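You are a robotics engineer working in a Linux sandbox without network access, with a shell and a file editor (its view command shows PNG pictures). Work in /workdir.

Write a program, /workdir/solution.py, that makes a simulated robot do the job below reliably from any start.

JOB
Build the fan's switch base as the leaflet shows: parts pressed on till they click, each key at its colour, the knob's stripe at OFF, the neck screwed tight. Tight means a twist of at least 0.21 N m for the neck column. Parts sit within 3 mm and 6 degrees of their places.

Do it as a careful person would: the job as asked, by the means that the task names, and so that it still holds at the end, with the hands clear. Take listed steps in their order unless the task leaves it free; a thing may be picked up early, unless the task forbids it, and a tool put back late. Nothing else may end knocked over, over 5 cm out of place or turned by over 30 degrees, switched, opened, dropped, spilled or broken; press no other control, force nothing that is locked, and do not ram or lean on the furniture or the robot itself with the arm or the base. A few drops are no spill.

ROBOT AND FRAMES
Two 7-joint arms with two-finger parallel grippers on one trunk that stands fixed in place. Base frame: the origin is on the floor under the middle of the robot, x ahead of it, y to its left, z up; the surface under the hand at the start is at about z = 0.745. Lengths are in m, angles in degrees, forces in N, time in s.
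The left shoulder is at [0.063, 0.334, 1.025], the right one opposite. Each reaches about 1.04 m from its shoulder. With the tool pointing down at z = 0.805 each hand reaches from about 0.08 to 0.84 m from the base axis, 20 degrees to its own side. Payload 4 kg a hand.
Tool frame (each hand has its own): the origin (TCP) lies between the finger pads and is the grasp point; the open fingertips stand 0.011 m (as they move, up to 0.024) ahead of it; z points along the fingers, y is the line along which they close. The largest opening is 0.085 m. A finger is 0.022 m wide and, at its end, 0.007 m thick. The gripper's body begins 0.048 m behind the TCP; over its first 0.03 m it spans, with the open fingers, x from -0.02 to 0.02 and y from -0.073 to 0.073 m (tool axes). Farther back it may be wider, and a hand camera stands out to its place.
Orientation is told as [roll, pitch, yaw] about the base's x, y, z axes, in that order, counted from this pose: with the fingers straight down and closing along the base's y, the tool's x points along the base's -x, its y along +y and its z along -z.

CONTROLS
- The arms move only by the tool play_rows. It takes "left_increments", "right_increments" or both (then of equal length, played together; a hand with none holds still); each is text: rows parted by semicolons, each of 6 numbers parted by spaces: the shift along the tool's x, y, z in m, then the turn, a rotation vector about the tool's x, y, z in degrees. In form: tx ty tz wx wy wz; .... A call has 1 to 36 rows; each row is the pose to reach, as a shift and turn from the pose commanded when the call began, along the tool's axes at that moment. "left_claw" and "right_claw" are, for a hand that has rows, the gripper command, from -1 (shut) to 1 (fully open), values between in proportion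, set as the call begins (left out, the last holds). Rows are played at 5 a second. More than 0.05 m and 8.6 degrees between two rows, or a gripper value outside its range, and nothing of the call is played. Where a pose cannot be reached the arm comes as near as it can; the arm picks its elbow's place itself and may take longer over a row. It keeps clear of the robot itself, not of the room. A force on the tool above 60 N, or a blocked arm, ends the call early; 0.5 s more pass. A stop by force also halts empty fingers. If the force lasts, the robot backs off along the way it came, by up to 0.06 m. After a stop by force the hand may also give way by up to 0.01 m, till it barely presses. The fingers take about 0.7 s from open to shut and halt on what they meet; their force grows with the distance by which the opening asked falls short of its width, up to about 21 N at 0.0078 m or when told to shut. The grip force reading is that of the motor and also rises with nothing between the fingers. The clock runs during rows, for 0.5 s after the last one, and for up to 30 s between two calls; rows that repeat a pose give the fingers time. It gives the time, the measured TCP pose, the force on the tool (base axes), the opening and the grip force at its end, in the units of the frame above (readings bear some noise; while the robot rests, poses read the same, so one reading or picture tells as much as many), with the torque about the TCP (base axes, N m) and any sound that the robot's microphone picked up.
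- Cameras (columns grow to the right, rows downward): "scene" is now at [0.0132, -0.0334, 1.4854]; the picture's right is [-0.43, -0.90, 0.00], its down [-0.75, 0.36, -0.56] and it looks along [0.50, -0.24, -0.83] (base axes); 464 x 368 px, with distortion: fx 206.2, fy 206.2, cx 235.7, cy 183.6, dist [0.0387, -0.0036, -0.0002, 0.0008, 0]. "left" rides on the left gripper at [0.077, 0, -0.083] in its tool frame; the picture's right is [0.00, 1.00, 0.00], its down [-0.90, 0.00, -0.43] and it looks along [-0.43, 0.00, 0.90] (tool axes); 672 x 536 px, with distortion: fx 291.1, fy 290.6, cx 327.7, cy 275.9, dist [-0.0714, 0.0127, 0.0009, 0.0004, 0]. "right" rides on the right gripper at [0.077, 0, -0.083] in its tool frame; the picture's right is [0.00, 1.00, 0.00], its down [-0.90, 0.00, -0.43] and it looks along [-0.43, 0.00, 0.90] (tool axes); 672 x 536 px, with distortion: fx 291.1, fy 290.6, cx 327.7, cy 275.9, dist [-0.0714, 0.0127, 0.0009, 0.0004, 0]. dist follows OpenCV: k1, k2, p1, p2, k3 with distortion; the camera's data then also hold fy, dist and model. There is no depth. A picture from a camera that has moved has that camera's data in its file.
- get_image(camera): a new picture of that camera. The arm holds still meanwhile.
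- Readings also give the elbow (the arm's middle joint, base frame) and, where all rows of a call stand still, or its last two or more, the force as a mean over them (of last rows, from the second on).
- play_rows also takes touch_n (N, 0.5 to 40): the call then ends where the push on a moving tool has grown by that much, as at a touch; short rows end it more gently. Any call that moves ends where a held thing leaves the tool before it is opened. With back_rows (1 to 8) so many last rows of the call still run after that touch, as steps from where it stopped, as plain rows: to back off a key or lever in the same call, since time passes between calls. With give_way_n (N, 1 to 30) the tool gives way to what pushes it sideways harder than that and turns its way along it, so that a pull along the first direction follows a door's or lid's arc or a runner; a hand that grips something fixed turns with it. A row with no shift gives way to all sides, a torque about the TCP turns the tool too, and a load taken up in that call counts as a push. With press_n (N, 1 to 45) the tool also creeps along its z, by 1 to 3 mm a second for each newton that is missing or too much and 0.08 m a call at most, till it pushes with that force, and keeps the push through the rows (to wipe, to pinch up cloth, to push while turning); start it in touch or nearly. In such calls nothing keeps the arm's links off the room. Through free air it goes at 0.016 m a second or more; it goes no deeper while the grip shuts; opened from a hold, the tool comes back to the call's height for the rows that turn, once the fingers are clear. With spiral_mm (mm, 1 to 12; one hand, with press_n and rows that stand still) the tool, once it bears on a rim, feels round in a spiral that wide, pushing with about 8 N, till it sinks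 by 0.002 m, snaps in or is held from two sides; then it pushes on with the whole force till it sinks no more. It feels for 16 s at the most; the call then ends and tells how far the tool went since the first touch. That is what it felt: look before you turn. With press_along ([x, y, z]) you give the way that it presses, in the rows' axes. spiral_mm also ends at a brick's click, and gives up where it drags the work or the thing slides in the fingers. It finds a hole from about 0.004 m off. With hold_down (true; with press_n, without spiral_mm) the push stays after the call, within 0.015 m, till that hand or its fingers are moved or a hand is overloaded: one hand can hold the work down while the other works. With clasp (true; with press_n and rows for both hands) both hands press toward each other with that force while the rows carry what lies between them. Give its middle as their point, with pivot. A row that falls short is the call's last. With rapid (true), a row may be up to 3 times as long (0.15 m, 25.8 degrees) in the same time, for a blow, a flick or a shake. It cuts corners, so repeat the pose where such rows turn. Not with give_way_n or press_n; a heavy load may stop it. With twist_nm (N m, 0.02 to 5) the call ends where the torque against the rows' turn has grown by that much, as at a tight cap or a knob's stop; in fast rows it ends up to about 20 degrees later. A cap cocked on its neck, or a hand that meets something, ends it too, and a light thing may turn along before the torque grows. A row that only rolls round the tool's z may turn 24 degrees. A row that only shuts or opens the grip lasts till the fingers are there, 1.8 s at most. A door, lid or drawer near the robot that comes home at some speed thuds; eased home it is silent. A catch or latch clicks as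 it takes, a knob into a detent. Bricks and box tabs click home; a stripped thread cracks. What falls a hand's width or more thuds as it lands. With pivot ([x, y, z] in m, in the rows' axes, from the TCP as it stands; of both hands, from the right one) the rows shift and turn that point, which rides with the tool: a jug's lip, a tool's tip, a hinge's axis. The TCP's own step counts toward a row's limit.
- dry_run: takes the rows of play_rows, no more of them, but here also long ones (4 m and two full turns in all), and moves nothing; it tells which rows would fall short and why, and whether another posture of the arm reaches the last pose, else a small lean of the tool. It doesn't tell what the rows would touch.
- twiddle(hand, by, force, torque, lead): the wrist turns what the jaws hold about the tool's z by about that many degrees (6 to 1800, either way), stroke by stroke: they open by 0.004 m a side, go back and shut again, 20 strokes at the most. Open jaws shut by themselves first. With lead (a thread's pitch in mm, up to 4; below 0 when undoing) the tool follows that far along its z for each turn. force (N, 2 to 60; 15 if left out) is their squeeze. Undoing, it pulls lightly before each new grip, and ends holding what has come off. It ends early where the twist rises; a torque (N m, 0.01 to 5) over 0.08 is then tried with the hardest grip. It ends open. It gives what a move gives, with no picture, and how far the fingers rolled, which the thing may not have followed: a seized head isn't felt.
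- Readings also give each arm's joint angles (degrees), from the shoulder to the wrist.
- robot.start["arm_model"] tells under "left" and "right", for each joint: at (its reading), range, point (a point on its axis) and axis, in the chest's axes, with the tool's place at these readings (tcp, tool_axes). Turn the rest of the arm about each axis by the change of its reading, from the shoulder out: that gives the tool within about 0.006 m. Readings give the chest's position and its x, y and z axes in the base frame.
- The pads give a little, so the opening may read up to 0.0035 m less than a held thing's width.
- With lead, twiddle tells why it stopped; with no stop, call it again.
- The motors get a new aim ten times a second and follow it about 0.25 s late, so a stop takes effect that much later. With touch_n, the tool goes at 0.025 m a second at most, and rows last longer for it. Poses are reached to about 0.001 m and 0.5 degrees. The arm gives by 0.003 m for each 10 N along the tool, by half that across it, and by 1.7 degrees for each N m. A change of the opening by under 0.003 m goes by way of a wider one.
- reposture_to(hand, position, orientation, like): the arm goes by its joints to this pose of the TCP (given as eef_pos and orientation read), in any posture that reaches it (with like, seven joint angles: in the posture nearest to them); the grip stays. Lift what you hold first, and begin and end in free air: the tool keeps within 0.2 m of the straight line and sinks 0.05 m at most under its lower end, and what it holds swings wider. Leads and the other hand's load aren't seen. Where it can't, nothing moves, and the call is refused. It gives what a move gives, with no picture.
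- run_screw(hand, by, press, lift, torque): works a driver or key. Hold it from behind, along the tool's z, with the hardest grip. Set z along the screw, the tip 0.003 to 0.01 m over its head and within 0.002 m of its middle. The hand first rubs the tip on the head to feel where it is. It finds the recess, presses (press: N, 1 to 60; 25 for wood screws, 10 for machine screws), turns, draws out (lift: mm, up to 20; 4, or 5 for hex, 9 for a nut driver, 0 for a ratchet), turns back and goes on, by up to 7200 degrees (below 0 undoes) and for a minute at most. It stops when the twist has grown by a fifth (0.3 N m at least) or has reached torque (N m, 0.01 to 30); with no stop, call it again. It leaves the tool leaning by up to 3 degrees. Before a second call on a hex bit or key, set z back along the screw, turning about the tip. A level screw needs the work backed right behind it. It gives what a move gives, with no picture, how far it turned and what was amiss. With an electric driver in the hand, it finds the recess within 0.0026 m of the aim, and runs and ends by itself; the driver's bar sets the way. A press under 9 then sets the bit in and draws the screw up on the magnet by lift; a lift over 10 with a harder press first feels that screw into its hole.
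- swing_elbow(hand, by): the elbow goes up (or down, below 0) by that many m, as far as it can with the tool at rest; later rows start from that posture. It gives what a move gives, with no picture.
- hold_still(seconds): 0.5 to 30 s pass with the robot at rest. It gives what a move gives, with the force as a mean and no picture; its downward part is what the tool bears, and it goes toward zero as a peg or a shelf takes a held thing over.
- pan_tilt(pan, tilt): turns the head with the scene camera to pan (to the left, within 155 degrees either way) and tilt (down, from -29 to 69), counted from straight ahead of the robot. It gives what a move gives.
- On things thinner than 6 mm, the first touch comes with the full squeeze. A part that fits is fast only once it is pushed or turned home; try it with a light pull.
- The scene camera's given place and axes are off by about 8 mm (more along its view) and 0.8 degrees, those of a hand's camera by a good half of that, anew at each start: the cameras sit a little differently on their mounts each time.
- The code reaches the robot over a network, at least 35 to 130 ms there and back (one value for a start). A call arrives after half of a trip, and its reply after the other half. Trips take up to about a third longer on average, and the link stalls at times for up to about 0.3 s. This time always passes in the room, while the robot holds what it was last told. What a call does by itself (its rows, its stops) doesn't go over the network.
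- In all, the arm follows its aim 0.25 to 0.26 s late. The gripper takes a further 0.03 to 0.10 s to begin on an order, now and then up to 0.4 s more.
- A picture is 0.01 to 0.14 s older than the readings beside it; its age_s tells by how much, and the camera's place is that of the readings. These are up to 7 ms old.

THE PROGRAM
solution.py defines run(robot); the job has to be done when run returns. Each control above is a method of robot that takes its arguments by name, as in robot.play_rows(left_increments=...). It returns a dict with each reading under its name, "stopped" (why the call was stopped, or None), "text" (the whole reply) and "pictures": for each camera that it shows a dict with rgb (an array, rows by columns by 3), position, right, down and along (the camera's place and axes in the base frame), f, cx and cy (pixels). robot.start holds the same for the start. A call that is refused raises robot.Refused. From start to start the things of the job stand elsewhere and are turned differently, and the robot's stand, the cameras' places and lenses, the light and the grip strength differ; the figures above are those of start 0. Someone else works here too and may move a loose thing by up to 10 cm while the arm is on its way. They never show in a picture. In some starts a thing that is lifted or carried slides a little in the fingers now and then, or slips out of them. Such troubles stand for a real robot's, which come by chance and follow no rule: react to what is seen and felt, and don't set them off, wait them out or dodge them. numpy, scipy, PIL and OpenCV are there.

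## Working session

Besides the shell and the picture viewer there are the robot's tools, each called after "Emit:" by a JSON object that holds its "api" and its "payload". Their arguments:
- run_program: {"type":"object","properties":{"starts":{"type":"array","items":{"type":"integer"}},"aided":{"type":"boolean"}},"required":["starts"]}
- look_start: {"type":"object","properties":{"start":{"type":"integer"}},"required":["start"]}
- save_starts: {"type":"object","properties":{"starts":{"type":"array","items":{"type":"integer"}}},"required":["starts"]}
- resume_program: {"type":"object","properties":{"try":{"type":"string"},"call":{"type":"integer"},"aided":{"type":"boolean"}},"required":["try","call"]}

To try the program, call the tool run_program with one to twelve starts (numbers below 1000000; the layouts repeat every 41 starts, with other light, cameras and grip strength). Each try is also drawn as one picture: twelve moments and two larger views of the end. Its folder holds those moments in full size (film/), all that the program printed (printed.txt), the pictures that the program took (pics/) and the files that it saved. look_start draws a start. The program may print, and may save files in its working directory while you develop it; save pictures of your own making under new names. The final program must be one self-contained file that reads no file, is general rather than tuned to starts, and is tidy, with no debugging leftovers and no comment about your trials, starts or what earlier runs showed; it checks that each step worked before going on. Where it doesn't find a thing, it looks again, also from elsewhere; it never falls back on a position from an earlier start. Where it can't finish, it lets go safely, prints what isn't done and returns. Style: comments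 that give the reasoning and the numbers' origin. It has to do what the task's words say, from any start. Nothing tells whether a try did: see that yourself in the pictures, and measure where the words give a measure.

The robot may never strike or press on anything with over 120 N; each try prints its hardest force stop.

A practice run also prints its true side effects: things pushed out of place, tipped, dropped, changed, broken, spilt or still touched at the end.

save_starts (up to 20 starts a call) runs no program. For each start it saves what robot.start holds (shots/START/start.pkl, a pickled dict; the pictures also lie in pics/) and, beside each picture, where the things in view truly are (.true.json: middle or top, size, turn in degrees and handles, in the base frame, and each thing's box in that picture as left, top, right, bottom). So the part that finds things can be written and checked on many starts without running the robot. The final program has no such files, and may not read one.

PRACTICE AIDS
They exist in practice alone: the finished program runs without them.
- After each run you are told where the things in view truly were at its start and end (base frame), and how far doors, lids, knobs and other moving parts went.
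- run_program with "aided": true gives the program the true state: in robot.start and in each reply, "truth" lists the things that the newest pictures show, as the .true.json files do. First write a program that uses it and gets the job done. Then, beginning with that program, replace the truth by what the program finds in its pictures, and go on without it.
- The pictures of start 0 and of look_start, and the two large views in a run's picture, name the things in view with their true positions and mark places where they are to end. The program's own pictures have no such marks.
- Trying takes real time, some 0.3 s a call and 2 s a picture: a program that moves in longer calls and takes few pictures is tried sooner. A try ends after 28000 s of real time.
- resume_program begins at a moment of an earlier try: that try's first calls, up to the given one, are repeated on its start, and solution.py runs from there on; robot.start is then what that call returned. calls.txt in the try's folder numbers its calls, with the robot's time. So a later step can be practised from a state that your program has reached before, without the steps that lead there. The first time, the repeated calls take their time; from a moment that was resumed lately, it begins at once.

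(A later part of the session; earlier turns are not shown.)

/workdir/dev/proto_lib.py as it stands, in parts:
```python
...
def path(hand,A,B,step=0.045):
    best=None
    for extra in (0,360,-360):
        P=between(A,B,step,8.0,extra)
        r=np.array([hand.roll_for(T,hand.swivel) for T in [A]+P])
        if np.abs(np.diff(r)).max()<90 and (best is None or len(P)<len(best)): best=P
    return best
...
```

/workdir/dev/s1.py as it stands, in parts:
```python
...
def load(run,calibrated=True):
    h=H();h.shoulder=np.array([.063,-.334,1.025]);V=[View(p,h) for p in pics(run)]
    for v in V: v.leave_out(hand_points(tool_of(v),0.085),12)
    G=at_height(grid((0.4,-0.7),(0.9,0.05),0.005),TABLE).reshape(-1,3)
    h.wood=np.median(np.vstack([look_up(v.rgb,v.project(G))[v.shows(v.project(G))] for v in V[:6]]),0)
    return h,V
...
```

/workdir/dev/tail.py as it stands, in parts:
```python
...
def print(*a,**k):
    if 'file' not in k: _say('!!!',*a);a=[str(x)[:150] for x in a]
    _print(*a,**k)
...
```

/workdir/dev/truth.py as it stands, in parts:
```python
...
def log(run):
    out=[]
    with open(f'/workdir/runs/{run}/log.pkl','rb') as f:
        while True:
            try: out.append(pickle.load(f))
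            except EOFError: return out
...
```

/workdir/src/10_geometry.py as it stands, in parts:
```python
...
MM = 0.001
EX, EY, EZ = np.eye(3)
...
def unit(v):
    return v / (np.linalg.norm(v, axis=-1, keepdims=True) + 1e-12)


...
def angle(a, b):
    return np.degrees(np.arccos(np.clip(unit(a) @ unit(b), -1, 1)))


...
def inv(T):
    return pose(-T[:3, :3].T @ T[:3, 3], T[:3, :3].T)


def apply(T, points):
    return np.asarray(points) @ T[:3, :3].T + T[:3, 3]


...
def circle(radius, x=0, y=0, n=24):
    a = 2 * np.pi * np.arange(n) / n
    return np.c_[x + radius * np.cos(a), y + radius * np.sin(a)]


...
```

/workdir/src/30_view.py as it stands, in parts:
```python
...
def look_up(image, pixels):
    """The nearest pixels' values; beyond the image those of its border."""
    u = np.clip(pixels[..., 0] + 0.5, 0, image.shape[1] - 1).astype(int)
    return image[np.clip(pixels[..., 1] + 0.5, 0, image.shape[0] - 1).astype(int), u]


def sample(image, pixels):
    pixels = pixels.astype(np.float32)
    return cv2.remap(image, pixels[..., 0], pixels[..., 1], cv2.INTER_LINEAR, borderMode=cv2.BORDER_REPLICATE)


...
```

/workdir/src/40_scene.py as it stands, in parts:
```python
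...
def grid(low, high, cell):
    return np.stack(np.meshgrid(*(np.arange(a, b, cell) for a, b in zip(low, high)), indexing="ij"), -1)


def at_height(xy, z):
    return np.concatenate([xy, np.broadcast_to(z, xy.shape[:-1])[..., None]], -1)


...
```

```bash
cd /workdir; sed -n 1,250p src/70_job*
```

```text
# ----------------------------------------------------------------------------------------------
# Keeping track of the bench
# ----------------------------------------------------------------------------------------------
class Lookout:
    """Moves the working hand about and keeps the scene up to date from its pictures."""

    def __init__(self, hand, parts):
        self.hand = hand
        self.foot, self.leaflet = Thing("foot", FOOT), Thing("leaflet", LEAFLET)
        self.loose = sorted(parts, key=lambda part: -np.prod(part.shape.hi - part.shape.lo))     # a big thing, once found, explains look-alikes on it
        self.scene = Scene(self.foot, [self.leaflet] + self.loose)

    def go(self, goal, opening=None):
        hand = self.hand
        rows = route(hand, Room(self.scene, hand.load), goal, max(hand.width, opening or 0))
        hand.set_elbow_for(rows)
        hand.move(rows, opening)

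    def picture_from(self, T):
        self.go(T, None if self.hand.load else OPEN)
        return self.hand.picture()

    def look(self, place, size, side=0, left_out=()):
        """A picture of a place, a little aslant; `side` is how far round from the robot's side."""
        sight = leaning(heading(place - self.hand.shoulder) + side, 30 if side else 15)
        return self.picture_from(viewpoint(self.hand, self.scene, place, size, sight, left_out))

    def survey(self, offset=0):
        """Six overlapping pictures of the whole bench, from above the leaflet's height."""
        views = []
        for radius, distance, lean, bearings in ((0.46, 0.38, 0, (-28, 8, 44)), (0.8, 0.4, 24, (34, 6, -22))):
            for bearing in np.add(bearings, offset):
                place = np.r_[self.hand.shoulder[:2], TABLE] + turn(EZ, bearing) @ EX * radius
                views.append(self.picture_from(viewing(place, distance, tool_axes(180 + bearing, leaning(bearing, lean)))))
        return views

    def get_bearings(self):
        """Find everything. The foot's many edges, seen from four sides, also tell how the camera
        sits on the hand, which takes the error of later fits from about 6 mm down to 0.5."""
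        hand, scene, foot = self.hand, self.scene, self.foot
        for offset in (0, 9, -9):
            hand.mount_error = np.eye(4)
            views = self.survey(offset)
            places = at_height(grid((0.4, -0.7), (0.9, 0.05), 0.005), TABLE).reshape(-1, 3)        # mostly bare wood
            hand.wood = np.median(np.vstack([look_up(v.rgb, v.project(places))[v.shows(v.project(places))] for v in views]), 0)
            T = scene.search(Thing("foot", FOOT_HULL, period=180), views)[0]
            if T is None:
                continue
            T = pose(np.r_[T[:2, 3], TABLE + BOARD_THICKNESS], turn(EZ, heading(T[:3, 0])))
            for yaw, lean, distance in ((95, 22, 0.25), (170, -18, 0.25), (265, 22, 0.25), (225, -10, 0.22)):
                views.append(self.picture_from(viewing(T[:3, 3] + 0.02 * EZ, distance, tool_axes(yaw, leaning(yaw, lean)))))
            T = fit(FOOT_HULL, T, views, (16, 12, 8, 5, 3, 3), (20, 20, 0, 0, 0, 10), tint="teal", calibrate=hand)[0]
            T = max((fit(FOOT, T @ pose(R=turn(EZ, yaw)), views[6:], (2,), (1, 1, 0, 0, 0, 1)) for yaw in (0, 180)), key=lambda f: f[1])[0]
            T, share = fit(FOOT, T, views, (2, 2, 1.5, 1.5, 1.5, 1.5), (10, 10, 0, 0, 0, 5), calibrate=hand)
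            if share > 0.45:
                break
        else:
            raise Trouble("the foot is not to be found")
        foot.T, hand.rack = T, RACK + T[:3, 3] * [1, 1, 0]
        scene.board = fit(BOARD, shifted(T, -BOARD_THICKNESS * EZ), views, (4, 3, 2), (10, 10, 0, 0, 0, 3))[0]
        self.leaflet.T = scene.find_leaflet(foot, views)
        self.search_missing(views)
        scene.map_bench(views)

    def search_missing(self, views):
        for part in self.loose:
            if part.T is None:
                T, merit = self.scene.search(part, views)
                part.T = T if merit > FOUND - 0.1 else None         # a close look has the last word

    def spot(self, part, views):
        """Find a part anew in these close pictures, the last being the newest. Says whether it lies as
        was thought; its pose becomes None if it is not there at all."""
        scene, before = self.scene, part.T
        T, merit = scene.search(part, views, part.middle, 0.012)
        if T is not None and score(scene.evidence(part, views[-1:]), T[None])[0] < UNSURE + 0.1:
            merit = 0
        if merit < SURE and (wider := scene.search(part, views[-1:], part.middle, 0.13))[1] > merit + 0.05:
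            (T, merit), views = wider, views[-1:]
        part.T = part.likest(scene.measure(part, T, views), before) if merit > FOUND else None
        return part.T is not None and part.apart(before) < 0.004

    def check_others(self, view, busy):
        """Someone may have moved a part: drop those that this picture shows to be gone, and seek them in it."""
        for part in self.loose:
            if part is not busy and part.T is not None and score(self.scene.evidence(part, [view]), part.T[None])[0] < 0.15:
                T, merit = self.scene.search(part, [view], part.middle, 0.13)
                part.T = T if merit > FOUND else None

    def find(self, part):
        """Look at a part from near by, seeking it ever farther if it is not where it was. Gives the picture."""
        last = None if part.T is None else part.T.copy()
        for side, size, offset in ((0, 0, None), (0, 0.13, None), (90, 0.1, None), (-90, 0.1, None), (0, 0, 0), (0, 0, 12), (0, 0, -12)):
            if offset is not None:
                self.search_missing(self.survey(offset))
            elif size and last is not None:
                part.T = last
                self.spot(part, [self.look(part.middle, size, side, [part])])
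            for _ in range(2):
                if part.T is not None:
                    aimed_at, view = part.middle, self.look(part.middle, part.shape.radius, side, [part])
                    self.check_others(view, part)
                    self.spot(part, [view])
                    if part.T is not None and np.linalg.norm(part.middle - aimed_at) < 0.04:
                        return view
            part.T = None
        raise Trouble("it is not to be found")

    def fit_foot(self, views, shape=None, left_out=None):
        """The foot stands loose and shifts as parts go in. Its edges run only 3 mm apart, so the fit is
        begun from several places. Gives the share of its edges that were found."""
        foot, shape = self.foot, shape or self.foot.shape
        hiding = self.scene.hiding(foot, foot.T, self.hand.load, left_out)
        starts = [shifted(foot.T, np.r_[xy, 0]) for xy in np.vstack([[0, 0], circle(3 * MM, n=6)])]
        T = max((fit(shape, T, views, (3, 2), (3, 3, 0, 0, 0, 2), hiding) for T in starts), key=lambda f: f[1])[0]
        T, share = fit(shape, T, views, (2, 1.5, 1.5), (3, 3, 0, 0, 0, 2), hiding)
        if share > 0.35:
            foot.T = T
        return share

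    def track_foot(self, view):
        """Says whether the foot is in this picture about where it was. If not, it is sought from higher up."""
        if self.fit_foot([view]) > 0.35:
            return True
        foot, known = self.foot, self.foot.T
        self.hand.slide(0.07 * EZ)
        for side in (0, 90, -90):
            views = [self.look(foot.middle, 0.15, side, [foot])]
            if self.fit_foot(views) > 0.35:
                return False
            T = self.scene.search(foot, views, foot.middle, 0.13)[0]
            if T is not None:
                foot.T = pose(np.r_[T[:2, 3], self.scene.floor(T[:2, 3])], turn(EZ, heading(T[:3, 0])))
                if self.fit_foot(views) > 0.35:
                    return False
                foot.T = known
        raise Trouble("the foot is not to be found")

    def add_to_foot(self, part, seat):
        self.foot.shape = self.foot.shape.joined(part.shape, seat)
        if part.shape is PANEL:
            self.foot.tint, self.scene.deck = "white", seat[2, 3] + 8.8 * MM
        self.loose.remove(part)
        self.scene.things.remove(part)


# ----------------------------------------------------------------------------------------------
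# The job
# ----------------------------------------------------------------------------------------------
CLICK_FORCES = (12, 16)     # N. Parts click at 8 to 12 N, and slide in the fingers from about 19
TIGHT = (0.28, 0.28, 0.28, 0.25, 0.23)      # N m: a third above the 0.21 asked, about what the pads can pass on
PITCH = 1.25                # mm, of the neck's thread


class Job:
    """The right hand reaches everything, so it does all the work and the left keeps out of its way."""

    def __init__(self, robot):
        readings = dict(robot.start)
        self.hand, self.idle = Hand(robot, "right", readings), Hand(robot, "left", readings)
        self.inside, self.keys, self.outside = make_parts()
        self.to_do = self.inside + self.keys + self.outside
        self.lookout = Lookout(self.hand, self.to_do)
        self.scene, self.foot, self.go = self.lookout.scene, self.lookout.foot, self.lookout.go
        self.landmarks = None

    def build(self):
        for hand in (self.idle, self.hand):         # first up, over anything that may be on the bench
            if hand.aim[2, 3] < 1.04:
                hand.slide((1.05 - hand.aim[2, 3]) * EZ, 0.04)
        self.idle.move(route(self.idle, Room(self.scene), pose((0.3, 0.42, 1.1), tool_axes(80)), OPEN))
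        self.lookout.get_bearings()
        for part in self.inside:
            self.assemble(part)
        self.read_key_places()
        for part in sorted(self.keys, key=lambda key: abs(key.seat[0])):
            self.assemble(part)
        self.click_outer_keys()
        for part in self.outside:
            self.assemble(part)

    def assemble(self, part):
        """Take a part and fit it. Each time it is put down for a better grasp, or lost, is one try."""
        for _ in range(9):
            try:
                grasp = self.take(part)
                if grasp.seat is not None and self.seat(part, grasp):
                    self.finish(part, grasp)
                    self.lookout.add_to_foot(part, grasp.seat)
                    if "snap" in self.hand.heard or not self.levers(part):
                        self.to_do.remove(part)
                    return
                self.put_down(part, grasp.rest)
            except Trouble as trouble:
                print(f"{part.name}: {trouble}")
                self.back_off()
        raise Trouble(f"the {part.name} could not be fitted")

    # --- taking and putting down ---
    def take(self, part):
        hand, lookout = self.hand, self.lookout
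        views = [lookout.find(part)]
        for _ in range(3):          # a last look from just above it, as it may have been moved meanwhile
            grasp = choose_grasp(hand, self.scene, part, self.foot.T)
            up = grasp.way_up(part.T) * self.rise_over(part, grasp.at(part.T), grasp.opening)
            self.go(hand.drawn_in(shifted(grasp.at(part.T), up)), grasp.opening)
            views = views[-2:] + [hand.picture()]
            if lookout.spot(part, views):
                break
            if part.T is None or part.apart(hand.aim @ inv(grasp.tool), up) > 0.02:
                raise Trouble("it is no longer where it was")
        else:
            raise Trouble("it is not clear how it lies")
        T = grasp.at(part.T)
        over = hand.drawn_in(shifted(T, 0.8 * up))
        hand.play(between(hand.aim, over, 0.004) + between(over, T, 0.004), touch_n=4)
        miss = apply(inv(T), hand.pose[:3, 3])
        if np.linalg.norm(miss) > 3.5 * MM:
            raise Trouble("the fingers met something on their way down")
        hand.set_opening(0)
        if not -0.004 < hand.width - grasp.grip.width < (0.035 if grasp.skew else 0.003):
            hand.set_opening(grasp.opening)
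            raise Trouble("the fingers did not close on its faces")
        # The fingers centre it between them; along their faces it stays as far off as they landed.
        hand.load, hand.held_at = part, shifted(inv(grasp.tool), -apply(inv(T), hand.pose[:3, 3]) * [1, 0, 1])
        part.carried = True
        self.note_hold()
        hand.slide(0.025 * EZ, 0.01)
        return grasp

    def rise_over(self, part, T, opening):
        """How far the hand must rise from T for its fingertips to be well above the part."""
        tips = apply(T, np.c_[rectangle(-0.011, 0.011, -opening / 2, opening / 2), np.full(4, fingertip(opening))])
        return max(apply(part.T, part.shape.corners)[:, 2].max() - tips[:, 2].min() + 0.012, 0.03)

    def release(self, part):
        """Open as wide as there is room for, and leave the part the way the fingers came."""
        hand, room = self.hand, Room(self.scene, part)
        opening = next((w for w in np.minimum(hand.width + np.array([0.014, 0.009, 0.006]), OPEN) if room.beside(hand.pose, w) > MM), hand.width + 0.0045)
        hand.let_go(opening)
        hand.slide(unit(EZ - hand.aim[2, 1] * hand.aim[:3, 1]) * self.rise_over(part, hand.aim, opening), 0.012)

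    def put_down(self, part, rest):
        hand = self.hand
        self.go(hand.drawn_in(shifted(choose_rest(hand, self.scene, part, rest), 0.014 * EZ)))
        hand.feel(-0.024 * EZ, 2, 0.002)
        self.release(part)
```

```bash
cd /workdir; sed -n 251,470p src/70_job*; cat dev/tail.py
```

```text
    def back_off(self):
        """After trouble: get clear, and put down what is still held."""
        hand = self.hand
        try:
            hand.slide(np.clip(TABLE + 0.18 - hand.aim[2, 3], 0.002, 0.04) * EZ, 0.01)
            if hand.load:
                self.put_down(hand.load, UPRIGHT)
        except Trouble:
            if hand.load:           # no better place: set it down on whatever is below
                hand.feel(-0.15 * EZ, 2, 0.004)
                self.release(hand.load)

    # --- fitting ---
    def seat(self, part, grasp):
        """Bring the held part down into its place. False if it is better put down and taken anew."""
        hand = self.hand

        def over_seat(height, aside=0.0):
            return shifted(self.foot.T @ grasp.seat @ inv(hand.held_at), height * EZ + aside * self.foot.T[:3, 1])

        for _ in range(3):
            # The panel would hide the foot from above its place, so the look is taken from before it.
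            T, room = over_seat(part.catch + 0.010, -0.13 * (part.shape is PANEL)), Room(self.scene, part)
            while part.shape is PANEL and room.free(T, hand.width, part, hand.held_at) < 0.01:
                T = shifted(T, 0.01 * EZ)
            self.go(T)
            view = hand.picture()
            if not self.check_hold(view):
                return False
            if self.lookout.track_foot(view):
                if gap(hand.aim, over_seat(part.catch + 0.010)) > 0.008:
                    self.go(over_seat(part.catch + 0.008))
                if self.sink(part, over_seat):
                    return True
                hand.move(between(hand.aim, shifted(hand.aim, EZ * (part.catch + 0.010)), 0.006))
        return False

    def note_hold(self):
        """While the part still lies as it was found, note where its edges show: a point on either side
        of each, in tool axes, and the colour step between the two."""
        hand = self.hand
        view = hand.picture().with_load()
        _, points, rate, offset, strength = match_edges(view, hand.load.shape, hand.pose @ hand.held_at, 2.5)
        pixel = rate / (rate ** 2).sum(1, keepdims=True)
        pairs = np.array([points + (offset + side)[:, None] * pixel for side in (-0.7, 0.7)])[:, strength > 0.4]
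        self.landmarks = apply(inv(hand.pose), pairs), colour_step(view, pairs[:, None])[0], hand.held_at

    def check_hold(self, view):
        """See whether those edges have moved. A part that has slid a little along the fingers is allowed
        for; says False if it has turned in them or slid far."""
        hand = self.hand
        pairs, before, hand.held_at = self.landmarks
        ways = np.array(list(itertools.product(range(-3, 4), np.arange(0, 14, 0.5), (0, -2, 2, -4, 4, -7, 7, -10, 10, -15, 15))))
        pad = (fingertip(hand.width) - 0.008) * EZ
        slides = np.array([shifted(turned(np.eye(4), turn(EY, a), pad), [x * MM, 0, z * MM]) for x, z, a in ways])
        kept = np.minimum(colour_step(view, np.array([place_all(hand.pose @ slides, side) for side in pairs])), before) / (before + 3)
        merit = kept.sum(1) * (1 - np.abs(ways) @ [0.015, 0.002, 0.008])         # weight draws a part down, and seldom aside
        best, still = merit.argmax(), np.abs(ways).sum(1).argmin()
        if merit[best] < merit[still] + 3 + 0.04 * len(before):
            return True
        hand.held_at = slides[best] @ hand.held_at
        return abs(ways[best, 2]) < 3 and ways[best, 1] < 7

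    def sink(self, part, over_seat):
        """Lower the part by feel. Where it lands on a rim, the hand feels round for the way in; that
        must not be done to a part that is in, as it would drag the foot along."""
        hand, hand.heard = self.hand, ""
        gentle = self.levers(part)
        step, touch, press = (0.001, 1.5, 4) if gentle else (0.002, 2.5, 8)
        down = 0.0075 if part.shape is NECK else 0.003      # the neck comes to rest on its thread, 4.5 mm up

        def height():
            return hand.pose[2, 3] - over_seat(0)[2, 3]

        start = over_seat(part.catch + 0.005)
        hand.play(between(hand.aim, start, 0.002) + [start], touch_n=touch)
        for _ in range(3):
            if not hand.feel(-(height() + 0.006) * EZ, touch, step) and "snap" not in hand.heard:
                return False
            if height() < down or "snap" in hand.heard:
                return True
            if height() > part.catch + 0.006:
                return False
            if not hand.play([hand.aim] * 4, press_n=press, spiral_mm=3) and height() > down + 0.0012:
                return False
            if height() < down + 0.0012 or "snap" in hand.heard:
                return True
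        return False

    def levers(self, part):
        """An outer key, pressed by itself, levers the switch block out of its catches."""
        return part in self.keys and abs(part.seat[0]) > 0.03

    def finish(self, part, grasp):
        """Make the seated part fast, let go, and see that it sits right."""
        hand = self.hand
        if part.shape is NECK:
            self.screw(part)
        else:
            if not self.levers(part):
                self.push(CLICK_FORCES if part.button is not None else CLICK_FORCES[:1])
            self.release(part)
        self.inspect(part, grasp.seat)
        if part.button is not None and "snap" not in hand.heard and not self.levers(part):
            self.press_home(part, grasp.seat)
        if part in self.keys:
            self.keep_block_home()

    def push(self, forces, clicks=1):
        """Push down, harder each time, till so many clicks were heard. The arm gives 0.55 mm for each newton."""
        for force in forces:
            if self.hand.heard.count("snap") < clicks:
                self.hand.feel(-(0.005 + 0.00055 * force) * EZ, force, 0.0012)
        return self.hand.heard.count("snap") >= clicks

    def press(self, tips, opening, forces, clicks=1):
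        """Push with the fingertips at this pose in the foot's frame. Says whether it clicked."""
        hand = self.hand
        T = self.foot.T @ shifted(tips, fingertip(opening) * EZ)
        self.go(shifted(T, 0.03 * EZ))
        hand.move(between(hand.aim, shifted(T, 0.028 * EZ), 0.01) * 3, opening)
        hand.move(between(hand.aim, shifted(T, 0.006 * EZ), 0.008))
        hand.feel(-0.012 * EZ, 1.5, 0.001)
        clicked = self.push(forces, clicks)
        hand.slide(0.035 * EZ, 0.012)
        return clicked

    def press_home(self, part, seat):
        """Click a part in with the shut fingertips, which can push harder than a grip holds."""
        for forces in ((16, 20), (20, 26), (26,)):
            if self.press(pose(apply(seat, part.button), self.foot.T[:3, :3].T @ self.hand.aim[:3, :3]), 0.0, forces):
                return
            self.inspect(part, seat)
        raise Trouble("it does not click")

    def press_key_pair(self, opening, forces, clicks):
        """Press two keys at once, one under each fingertip, with the camera's side of the hand away from the neck."""
        x, y, z = self.keys[0].seat
        return self.press(pose((0, y, z + self.keys[0].button[2]), tool_axes(-90)), opening, forces, clicks)

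    def click_outer_keys(self):
        """The outer keys were only set on. Pressed together, they have no leverage on the block."""
        hand, loose = self.hand, [key for key in self.keys if key in self.to_do]
        hand.heard = ""
        for _ in range(2):
            if self.press_key_pair(0.080, (20, 26, 32), len(loose)):
                self.to_do = [part for part in self.to_do if part not in loose]
                break
            self.lookout.track_foot(hand.picture())
        self.keep_block_home()

    def keep_block_home(self):
        """A pop means that the block has sprung out of its catches. The two inner keys take it home again."""
        heard = self.hand.heard
        if "pop" in heard:
            self.hand.heard = ""
            if not self.press_key_pair(0.0225, (12, 16, 20), 1) and heard.rfind("pop") > heard.rfind("snap"):
                raise Trouble("the switch block has come loose")
            self.hand.heard = heard

    def screw(self, neck):
        """Turn the neck down its thread, some four turns, till it is tight. One call manages about two
        turns. Should the pads slip before the first torque is reached, a lower one will do."""
        hand, turned_by = self.hand, 0
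        neck.T, hand.load = hand.pose @ hand.held_at, None
        for torque in TIGHT:
            reply = hand.call("twiddle", hand=hand.name, by=max(1700 - turned_by, 200), force=30, torque=torque, lead=1.2 * PITCH)
            hand.aim, turned_by = hand.pose, turned_by + reply["fingers rolled"]
            if "twist" in (reply["stopped"] or "") and turned_by > 1000:
                break
        else:
            raise Trouble("it does not come tight")
        hand.slide(self.rise_over(neck, hand.aim, hand.width) * EZ, 0.012)

    def inspect(self, part, seat):
        """A picture from where the hand is: the part has to be in its place in the foot."""
        view = self.hand.picture()
        self.lookout.fit_foot([view], self.foot.shape.joined(part.shape, seat), part)
        part.T = self.scene.refine(part, self.foot.T @ seat, [view], (3, 2, 1.5), (2, 2, 0, 0, 0, 3))[0]
        if score(self.scene.evidence(part, [view]), part.T[None])[0] < 0.2 or part.apart(self.foot.T @ seat) > 0.003:
            raise Trouble("it is not in its place")

    def read_key_places(self):
        """Each key goes above the patch of its colour on the panel."""
        places = np.array([(x, COLOUR_MARK_Y, 38.8) for x in KEY_PLACES]) * MM
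        spots = places[:, None] + at_height(grid((-8, -2), (9, 3), 2).reshape(-1, 2), 0.0) * MM
        for side in (0, 60, -60):
            view = self.lookout.look(apply(self.foot.T, places.mean(0)), 0.08, side, [self.foot])
            if self.lookout.track_foot(view):
                pixels = view.project(apply(self.foot.T, spots))
                match = np.array([(look_up(view.tint(key.tint), pixels) / 255 * view.shows(pixels)).mean(1) for key in self.keys])
                order = max(itertools.permutations(range(4)), key=lambda order: match[range(4), order].sum())
                if np.sort(match[range(4), order])[1] > 0.5:        # three clear patches settle the fourth
                    for key, i in zip(self.keys, order):
                        key.seat[0] = places[i, 0]
                    return
        raise Trouble("the colours on the panel cannot be read")

    def withdraw(self):
        """Leave the work with the hand empty and well clear of it."""
        if self.hand.load:
            self.back_off()
        self.go(pose(self.hand.shoulder + [0.4, -0.12, 0], tool_axes(170)), OPEN)


def run(robot):
    job = Job(robot)
    for step in (job.build, job.withdraw):
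        try:
            step()
        except Trouble as trouble:
            print(f"Stopped: {trouble}.")
    print("Not fitted: " + ", ".join(part.name for part in job.to_do) + "." if job.to_do else "The switch base is built.")
# ---------------- practice only: logging ----------------
import pickle as _pk, time as _time, traceback as _tb
np.set_printoptions(precision=1,suppress=True,linewidth=250)
class _Rec:
    def __init__(s,robot):
        s.r=robot;s.Refused=robot.Refused;s.start=robot.start;s.f=open('log.pkl','wb');s.keep('start',{},robot.start,0)
    def keep(s,n,k,r,t):
        r=dict(r);r['pictures']={c:{a:b for a,b in p.items() if a!='rgb'} for c,p in r.get('pictures',{}).items()};r.pop('text',0)
        _pk.dump((n,k,r,t),s.f);s.f.flush()
    def __getattr__(s,n):
        def call(**k):
            t=_time.time()
            try: out=getattr(s.r,n)(**k)
            except s.Refused as e: s.keep(n,k,{'refused':str(e)},0);raise
            s.keep(n,k,out,_time.time()-t);return out
        return call
_S=dict(f=None,n=0,clock=0,truth={},job=None,pic=0)
_NAME={'iron ballast weight':'weight','top panel':'panel','key switch block':'switch block','clockwork timer':'timer','neck column':'neck','timer knob':'knob','lamp lens':'lens','desk fan foot':'foot'}
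def _say(*a): print(f"{_S['n']:3d} {_S['clock']:5.0f}",*a,file=_S['f'],flush=True)
def _vs(th,T=None):
    T=th.T if T is None else T
    if T is None: return 'None'
    m=apply(T,th.shape.middle);txt=f"at {m*1000} yaw {heading(T[:3,0]):.1f} tilt {angle(T[:3,2],EZ):.0f}"
    L=[t for t in _S['truth'] if _NAME.get(t['name'],t['name'])==th.name or (t['name']=='speed key' and th.name.endswith(' key'))]
    if L:
        t=min(L,key=lambda t:np.linalg.norm(t['centre']-m));p=th.period or 1e-9
        e=(m-t['centre'])*1000
        if th.name=='foot': e=(T[:3,3]-[*t['centre'][:2],t['foot_top_z'][0]])*1000
        txt+=f" | ERR {e} dyaw {(heading(T[:3,0])-t['yaw']+p/2)%p-p/2:.1f} true tilt {t['tilt']}"
    return txt
def _wrap(owner,name,after=None,before=None):
    g=globals();f=g[name] if owner is None else getattr(owner,name)
    def w(*a,**k):
        if before: _say(before(*a,**k))
        t=_time.process_time();r=f(*a,**k);t=_time.process_time()-t
        if after:
            x=after(r,*a,**k)
            if x: _say(x+(f' ({t:.1f}s)' if t>1.5 else ''))
        return r
    if owner is None: g[name]=w
    else: setattr(owner,name,w)
def _call(r,h,control,**k):
    _S['n']+=1;_S['clock']=r.get('clock',_S['clock'])
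    if 'truth' in r and control=='get_image': _S['truth']=r['truth']
    if control=='get_image': _S['pic']+=1;return f"  picture {_S['pic']}"
    o={a:b for a,b in k.items() if 'incre' not in a and a not in('hand','like','position','orientation')};rows=k.get(h.name+'_increments','').count(';')+1
    st=(r.get('stopped') or '');st='TOUCH '+st[11:17] if 'as was asked' in st else st[:110]
    ex={a:r[a] for a in ('heard','fingers rolled') if r.get(a)}
    J=h.reading('joint angles')
    return f"  {control[:5]} x{rows} {o or ''} p={h.pose[:3,3]*1000} F={h.reading('force')} w={h.width*1000:.1f} q6,7={J[5]:.0f},{J[6]:.0f} sw={swivel_of(h.chain(np.radians(J))[2]):.0f} rk={h.off_rack(*h.chain(np.radians(J))[2][1::2]):.2f} {st} {ex or ''}".replace('right_claw','claw')
_wrap(Hand,'call',_call)
_wrap(Scene,'search',lambda r,s,th,v,near=None,within=0:f"    search {th.name} n={len(v)} w={within} -> {r[1]:.2f} {_vs(th,r[0]) if r[0] is not None else None}")
_wrap(Lookout,'spot',lambda r,s,p,v:f"   spot {p.name} same={r} {_vs(p)}")
_wrap(Lookout,'fit_foot',lambda r,s,*a:f"   foot share {r:.2f} {_vs(s.foot)}")
_wrap(Lookout,'get_bearings',lambda r,s:f"bearings mount {s.hand.mount_error[:3,3]*1000} {np.degrees(rotvec(s.hand.mount_error[:3,:3]))} wood {s.hand.wood} foot {_vs(s.foot)} leaflet {s.leaflet.T is not None} cloth {len(s.scene.cloth)} bench {len(s.scene.bench)}")
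_wrap(None,'choose_grasp',lambda g,h,s,p,f:f"   grasp {'SEAT' if g.seat is not None else 'UP' if g.rest is UPRIGHT else 'LYING'} w={g.grip.width*1000:.0f} open={g.opening*1000:.0f} lean={angle(g.tool[:3,2],-EZ):.0f} skew={g.skew} cost={g.cost:.1f} tip={(g.tool[:3,3]+fingertip(g.grip.width)*g.tool[:3,2])*1000} room={1000*room_to_take(Room(s,p),p,g,g.opening):.1f}")
_wrap(Job,'assemble',before=lambda j,p:f"=== {p.name}")
for _n in ('take','put_down','seat','finish','back_off','press_home','screw','withdraw','read_key_places'): _wrap(Job,_n,before=lambda *a,_n=_n:f" -- {_n}")
def _hold(r,j,v):
    h=j.hand;m=h.held_at@inv(j.landmarks[2]);T=h.pose@h.held_at
    return f"   hold ok={r} n={len(j.landmarks[1])} moved {m[:3,3]*1000} {np.degrees(rotvec(m[:3,:3]))} {_vs(h.load,T)}"
_wrap(Job,'check_hold',_hold)
_wrap(Job,'sink',lambda r,j,p,o:f"   sink {r} off {(j.hand.pose[:3,3]-o(0)[:3,3])*1000}")
_wrap(Job,'push',lambda r,j,*f:f"   push {r}")
_wrap(Job,'inspect',lambda r,j,p,s:f"   inspect ok apart {1000*p.apart(j.foot.T@s):.1f} {_vs(p)}")
_FIT=[]
_wrap(Lookout,'add_to_foot',lambda r,s,p,seat:_FIT.append((p.name,seat)))
_print=print
def print(*a,**k):
    if 'file' not in k: _say('!!!',*a);a=[str(x)[:150] for x in a]
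    _print(*a,**k)
_run=run
def run(robot):
    _S['f']=open('steps.txt','w')
    try: _run(robot if hasattr(type(robot),'replay') else _Rec(robot))
    except Exception: _say(_tb.format_exc());raise
```

```bash
cd /workdir; cat dev/lib.py dev/dbg.py dev/state.py dev/replay.py; cat /tmp/exp2.py; ls runs | tail -12; ls -la /tmp/keys72.pkl
```

```text
import sys,glob,time
from truth import *
for f in sorted(glob.glob('/workdir/src/*.py')): exec(compile(open(f).read(),f,'exec'))
np.set_printoptions(precision=2,suppress=True,linewidth=180)
class H:
    def __init__(s): s.mount_error=np.eye(4)
def oldmask(v):
    m=np.ones(v.free.shape,np.uint8)
    cv2.fillPoly(m,[np.array([[0,420],[150,385],[195,330],[270,330],[275,400],[235,520],[490,520],[440,400],[445,330],[520,330],[570,385],[720,420],[720,584],[0,584]])],0)
    v.free&=m>0
def alltruth(run):
    out={}
    for n,k,r,t in log(run):
        for t in r.get('truth',[]): out.setdefault((t['name'],tuple(np.round(t['centre'],2))),t)
    return list(out.values())
def draw(v,sh,T,size=500,rad=None,gamma=0.7,others=(),reach=2,show=True):
    c=apply(T,sh.middle);u=v.project(c);z=apply(inv(v.pose),c)[2];r=(rad or sh.radius*1.2)*v.f/z;k=size/(2*r)
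    M=np.array([[-k,0,size/2+k*u[0]],[0,-k,size/2+k*u[1]]])
    a=cv2.warpAffine(v.rgb[...,::-1].copy(),M,(size,size),flags=cv2.INTER_CUBIC);a=(255*(a/255.)**gamma).astype(np.uint8)
    if show:
        idx,P,g,r,w=match_edges(v,sh,T,reach,others)
        for p,rr,ww in zip(v.project(P)@M[:,:2].T+M[:,2],r,w):
            cv2.circle(a,tuple(int(round(x*8)) for x in p),8,(0,255,0) if abs(rr)<0.6 and ww>0.3 else (0,0,255),-1,cv2.LINE_AA,3)
    return a
def best(V,sh,T,n):
    c=apply(T,sh.middle);L=[v for v in V if v.shows(v.project(apply(T,sh.corners))).mean()>0.8]
    return sorted(L,key=lambda v:np.linalg.norm(v.pose[:3,3]-c))[:n]
RUNS=[f'017_start{s}' for s in (7,9,11,12,13,16,20,22,25,26,30,31)]
def tool_of(v):
    R=v.told[:3,:3];c,s=np.cos(np.radians(25.5)),np.sin(np.radians(25.5))
    return v.told@inv(pose([0.0769,0,-0.0831],np.array([[0,1,0],[-c,0,-s],[-s,0,c]]).T))
def hand_points(T,w):
    f,l,b=gripper(round(w/MM));return [apply(T,s.corners*[1,m,1]) for s in f+l+b[:1] for m in (1,-1)]
# helpers on top of replay: views with truth
import sys,os
os.environ['OMP_NUM_THREADS']='1'
from replay import *
import numpy as np,cv2
from scipy.spatial.transform import Rotation
def go(run,stop=10**9,own=True):
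    V=[None]
    def hook(g):
        f=g['Hand'].picture
        def picture(s):
            v=f(s);v.truth=g['_S']['truth'];v.call=g['_S']['n'];v.tool=s.pose;v.width=s.width;V.append(v);return v
        g['Hand'].picture=picture
    g,job,loc=replay(run,stop,own,hook)
    return g,job,loc,V
def draw(g,v,sh,T,size=400,rad=None,gamma=0.6,others=(),reach=2,show=True,at=None):
    c=g['apply'](T,sh.middle) if at is None else at;u=v.project(c);z=g['apply'](g['inv'](v.pose),c)[2];r=(rad or sh.radius*1.3)*v.f/z;k=size/(2*r)
    M=np.array([[-k,0,size/2+k*u[0]],[0,-k,size/2+k*u[1]]])
    a=cv2.warpAffine(v.rgb[...,::-1].copy(),M,(size,size),flags=cv2.INTER_CUBIC);a=(255*(a/255.)**gamma).astype(np.uint8)
    if show:
        idx,P,gg,r,w=g['match_edges'](v,sh,T,reach,others)
        for p,rr,ww in zip(v.project(P)@M[:,:2].T+M[:,2],r,w):
            cv2.circle(a,tuple(int(round(x*8)) for x in p),10,(0,255,0) if abs(rr)<0.6 and ww>0.3 else (0,0,255),-1,cv2.LINE_AA,3)
    return a
def tile(ims,n,f):
    ims=list(ims)
    while len(ims)%n: ims.append(np.zeros_like(ims[0]))
    cv2.imwrite(f,np.vstack([np.hstack(ims[i:i+n]) for i in range(0,len(ims),n)]))
def upright(g,t,sh):
    return g['pose'](np.array(t['centre'])-[0,0,sh.middle[2]],g['turn']([0,0,1],t['yaw']))
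# python state.py RUN CALL [extra tails]: builds solution.py that goes on from that call (must be where an assemble begins, or give a tail with its own _rest(job))
import sys,pickle,base64,zlib,subprocess
from replay import *
run,call=sys.argv[1],int(sys.argv[2]);F=[]
def hook(g):
    ad=g['Lookout'].add_to_foot
    def add(s,p,seat): F.append((p.name,seat));ad(s,p,seat)
    g['Lookout'].add_to_foot=add
import os
cache=f'/tmp/state_{run}_{call}.pkl'
if not os.path.exists(cache):
    g,j,loc=replay(run,call,own=True,hook=hook);h=j.hand;S=j.scene
    st=dict(T={t.name:t.T for t in S.things},fitted=F,scene={k:getattr(S,k) for k in ('board','cloth','bench','beyond')},hand={k:getattr(h,k) for k in ('mount_error','wood','aim')},
        seats={k.name:k.seat for k in j.keys},readings={k:v for k,v in h.readings.items() if k not in('truth','pictures')},start={k:v for k,v in h.robot.start.items() if k not in ('truth','pictures')},call=call)
    pickle.dump(st,open(cache,'wb'))
st=pickle.load(open(cache,'rb'));print([f[0] for f in st['fitted']])
open('/tmp/resume_tail.py','w').write(f'''
import base64,zlib
_ST=_pk.loads(zlib.decompress(base64.b64decode({base64.b64encode(zlib.compress(pickle.dumps(st)))!r})))
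_init=Job.__init__
def _restore(j,robot):
    robot.start=_ST['start'];_init(j,robot);j.hand.readings.update(_ST['readings']);P={{t.name:t for t in j.scene.things}};_S['n']=_ST['call']
    for k,v in _ST['scene'].items(): setattr(j.scene,k,v)
    for k,v in _ST['hand'].items(): setattr(j.hand,k,v)
    for k,v in _ST['T'].items(): P[k].T=v
    j.hand.rack=RACK+j.scene.board[:3,3]*[1,1,0]
    for k,v in _ST['seats'].items(): P[k].seat=v
    for k,seat in _ST['fitted']: j.lookout.add_to_foot(P[k],seat);j.to_do.remove(P[k])
Job.__init__=_restore
Job.build=lambda j:_rest(j)
''')
subprocess.run(['python','/workdir/dev/build.py','/workdir/dev/tail.py','/tmp/resume_tail.py']+sys.argv[3:],cwd='/workdir')
# offline replay of a logged run through the current src:  python replay.py RUN [stop_at_call]
import sys,os,glob,pickle,cv2,numpy as np
from truth import log
def full_log(run):
    L=log(run);P=[f for f in sorted(glob.glob(f'/workdir/runs/{run}/pics/*.png'),key=lambda f:int(os.path.basename(f).split('_')[0])) if not os.path.basename(f).startswith('000')];i=0
    for n,k,r,t in L[1:]:
        for p in r.get('pictures',{}).values():
            if i<len(P): p['file']=P[i];i+=1
    return L
class End(BaseException): pass
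class Replay:
    replay=True
    class Refused(Exception): pass
    def __init__(s,run,stop=10**9): s.L=full_log(run);s.start=s.L[0][2];s.i=0;s.stop=stop
    def __getattr__(s,n):
        def call(**k):
            s.i+=1
            if s.i>=len(s.L) or s.i>s.stop: raise End('end')
            m,kk,r,t=s.L[s.i]
            if m!=n: raise End(f'diverged at {s.i}: {n} vs {m}')
            if 'refused' in r: raise s.Refused(r['refused'])
            r=dict(r);r['pictures']={c:dict(p,rgb=cv2.imread(p['file'])[...,::-1]) for c,p in r['pictures'].items()}
            return r
        return call
def load(own=None):
    g={}
    if own: exec(compile(open(f'/workdir/runs/{own}/solution.py').read(),f'/workdir/runs/{own}/solution.py','exec'),g);return g
    for f in sorted(glob.glob('/workdir/src/*.py'))+['/workdir/dev/tail.py']: exec(compile(open(f).read(),f,'exec'),g)
    return g
def replay(run,stop=10**9,own=False,hook=None):
    """gives (globals, job, the frames' locals at the stop)"""
    g=load(run if own else None);os.makedirs(f'/tmp/rp/{run}',exist_ok=True);g['_S']['f']=open(f'/tmp/rp/{run}/steps.txt','w')
    if hook: hook(g)
    job=g['Job'](Replay(run,stop));loc={}
    try: job.build()
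    except (End,Exception) as e:
        tb=e.__traceback__;print('stopped:',repr(e))
        if not isinstance(e,(End,g['Trouble'])): import traceback;traceback.print_exc()
        while tb: loc[tb.tb_frame.f_code.co_name]=tb.tb_frame.f_locals;tb=tb.tb_next
    return g,job,loc
if __name__=='__main__': replay(sys.argv[1],int(sys.argv[2]) if sys.argv[2:] else 10**9)
def _rest(j):
    h=j.hand;A=h.aim.copy();F=j.foot.T;seat_z=0.8288
    def tell(w): _say('   >>',w,repr(h.heard),'F',h.reading('force'),'tq',np.round(h.reading('ft_torque'),2).tolist(),'off',(h.pose[:3,3]-[*A[:2,3],seat_z])*1000);h.heard=''
    def z(): return h.pose[2,3]-seat_z
    def to(dx,dy,dz): h.play(between(h.aim,pose([A[0,3]+dx*MM,A[1,3]+dy*MM,seat_z+dz*MM],A[:3,:3]),0.004))
    h.feel(-(z()+0.006)*EZ,1.5,0.001);tell('touch')
    h.play([h.aim]*4,press_n=4,spiral_mm=3);tell('spiral')
    popped='pop' in _S.get('heard','')
    h.set_opening(0.042);h.slide(0.03*EZ,0.012);h.picture()
    # recovery: lift an inner key, push it down again
    T=pose(apply(F,[0.0145,-0.045,0.0465+fingertip(0.028)]),A[:3,:3])
    h.move(between(h.aim,shifted(T,0.03*EZ),0.02));h.play(between(h.aim,T,0.004),touch_n=4);h.set_opening(0);tell('gripped')
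    h.feel(-0.012*EZ,12,0.0012);tell('push 12')
    h.feel(0.005*EZ,2.5,0.0005);tell('lift');h.picture();_say([(t['name'][:10],t['centre'],t['tilt']) for t in _S['truth'] if 'key' in t['name']])
    h.feel(-0.012*EZ,8,0.0008);tell('push 8')
    h.feel(-0.012*EZ,14,0.0012);tell('push 14')
    h.set_opening(0.042);h.slide(0.035*EZ,0.012);h.picture()
    j.press(pose((0.0435,-0.048,0.051),F[:3,:3].T@A[:3,:3]),0.0,(6,12,20));tell('bare stem');h.picture()
019_start33
019_start37
019_start39
020_start33
021_start66
021_start67
021_start71
021_start72
022_start72
023_start33
023_start72
024_start67
-rw-r--r-- 1 agent agent 23553767 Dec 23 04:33 /tmp/keys72.pkl
```

```bash
cd /workdir/dev; cat > /tmp/sock.py <<'EOF'
import sys;sys.path.insert(0,'/workdir/dev')
from lib import *
import pickle
D=pickle.load(open('/tmp/keys72.pkl','rb'))
def meas(name,T,rgb,P,f,c,free):
    out=[]
    for z,n in ((0,-1),(0.014,1)):
        facing=unit(P[:3,3]-apply(T,[0,0,z]))@(n*T[:3,2])
        if facing<0.15: continue
        def val(xy):
            q=apply(inv(P),apply(T,at_height(xy*MM,z)));u=c+f*q[:,:2]/q[:,2:]
            return np.log(sample(rgb.astype(np.float32),u[None])[0].sum(1)+30),look_up(free,u)
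        a,fa=val(grid((-4.5,-3),(5,3.1),1.5).reshape(-1,2));b,fb=val(circle(8.5,n=16)*[1,1])
        out.append((z,round(facing,2),round(fa.mean(),2),round(fb.mean(),2),round(np.percentile(b,25)-np.percentile(a,20),3),round(np.percentile(b,10)-np.percentile(a,20),3)))
    return out
for name,T,rgb,P,f,c,free,call in D: print(name,call,round(angle(T[:3,2],EZ)),round(np.linalg.norm(P[:3,3]-T[:3,3]),2),meas(name,T,rgb,P,f,c,free))
EOF
python /tmp/sock.py
```

```text
white key 154 0 0.17 [(0.014, np.float64(0.97), np.float64(1.0), np.float64(1.0), np.float32(-0.001), np.float32(-0.006))]
white key 156 0 0.16 [(0.014, np.float64(0.84), np.float64(1.0), np.float64(1.0), np.float32(-0.032), np.float32(-0.134))]
yellow key 170 0 0.17 [(0.014, np.float64(0.99), np.float64(1.0), np.float64(1.0), np.float32(-0.035), np.float32(-0.048))]
yellow key 172 0 0.16 [(0.014, np.float64(0.83), np.float64(1.0), np.float64(1.0), np.float32(-0.143), np.float32(-0.19))]
yellow key 184 0 0.17 [(0.014, np.float64(0.98), np.float64(1.0), np.float64(1.0), np.float32(-0.011), np.float32(-0.022))]
yellow key 186 0 0.16 [(0.014, np.float64(0.83), np.float64(1.0), np.float64(1.0), np.float32(0.007), np.float32(-0.015))]
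red key 200 90 0.17 []
red key 202 90 0.15 [(0.014, np.float64(0.89), np.float64(1.0), np.float64(1.0), np.float32(0.208), np.float32(0.173))]
red key 214 0 0.18 [(0.014, np.float64(0.99), np.float64(1.0), np.float64(1.0), np.float32(0.836), np.float32(0.823))]
red key 216 0 0.16 [(0.014, np.float64(0.83), np.float64(1.0), np.float64(1.0), np.float32(1.256), np.float32(1.199))]
red key 244 0 0.17 [(0.014, np.float64(0.97), np.float64(1.0), np.float64(1.0), np.float32(0.987), np.float32(0.982))]
red key 246 0 0.16 [(0.014, np.float64(0.84), np.float64(1.0), np.float64(1.0), np.float32(1.142), np.float32(1.118))]
red key 274 0 0.17 [(0.014, np.float64(0.97), np.float64(1.0), np.float64(1.0), np.float32(1.022), np.float32(1.009))]
red key 276 0 0.16 [(0.014, np.float64(0.83), np.float64(1.0), np.float64(1.0), np.float32(1.235), np.float32(1.216))]
```

```bash
cd /workdir; for r in runs/019* runs/020* runs/021* runs/022* runs/023* runs/024*; do echo "## $r"; awk '/===/{p=$4" "$5} /spiral_mm/{print p, "SPIRAL", $1} /  sink /{print p, $0}' $r/steps.txt | cut -c1-90 | grep "key\|lens\|knob"; done
```

```text
## runs/019_start33
white key 176   443    sink True off [0.4 0.5 2.3]
yellow key SPIRAL 199
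yellow key 199   487    sink True off [-0.5  2.1 -0.2]
red key SPIRAL 215
red key 215   518    sink True off [-1.1 -0.5  0.9]
## runs/019_start37
## runs/019_start39
## runs/020_start33
red key 215   513    sink True off [-0.1 -0.3  1.1]
blue key 230   536    sink True off [0.1 0.6 1. ]
knob  258   587    sink True off [ 0.6 -0.4  1.7]
lens  274   613    sink True off [ 0.8 -0.3 -1. ]
## runs/021_start66
white key 182   446    sink True off [0.1 0.1 1.4]
yellow key 198   470    sink True off [0.4 0.6 1.2]
red key 214   496    sink True off [0.1 0.2 1.4]
blue key 229   521    sink True off [-0.3 -0.4  0.9]
## runs/021_start67
white key SPIRAL 149
white key 149   396    sink True off [-2.3 -0.6  1.2]
yellow key 165   421    sink True off [ 0.3 -0.4  1.3]
red key SPIRAL 182
red key 182   458    sink True off [-1.  -0.6  1.8]
## runs/021_start71
## runs/021_start72
white key 164   423    sink True off [-0.  -0.2  1.4]
yellow key SPIRAL 195
yellow key 195   472    sink True off [0.2 0.  0.1]
red key SPIRAL 225
red key 225   536    sink False off [ 2.9 -0.6  6. ]
red key SPIRAL 231
red key 231   560    sink False off [ 0.3 -3.5  6.3]
red key SPIRAL 237
red key 237   584    sink False off [-0.2 -3.7  5.9]
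red key SPIRAL 255
red key 255   627    sink False off [3.3 0.6 6.5]
red key SPIRAL 261
red key 261   651    sink False off [ 0.8 -3.4  6.6]
red key SPIRAL 267
red key 267   676    sink False off [3.3 0.4 6.4]
red key SPIRAL 285
red key 285   718    sink False off [3.7 0.5 6.5]
red key SPIRAL 291
red key 291   743    sink False off [ 0.1 -3.7  6.4]
red key SPIRAL 297
red key 297   767    sink False off [-0.4 -3.9  6.6]
red key SPIRAL 315
red key 315   810    sink True off [3.  0.2 4. ]
blue key 330   835    sink True off [-0.   0.5  1.1]
## runs/022_start72
## runs/023_start33
## runs/023_start72
## runs/024_start67awk: fatal: cannot open file `runs/022_start72/steps.txt' for reading: No such file or directory
awk: fatal: cannot open file `runs/023_start33/steps.txt' for reading: No such file or directory
awk: fatal: cannot open file `runs/023_start72/steps.txt' for reading: No such file or directory
```

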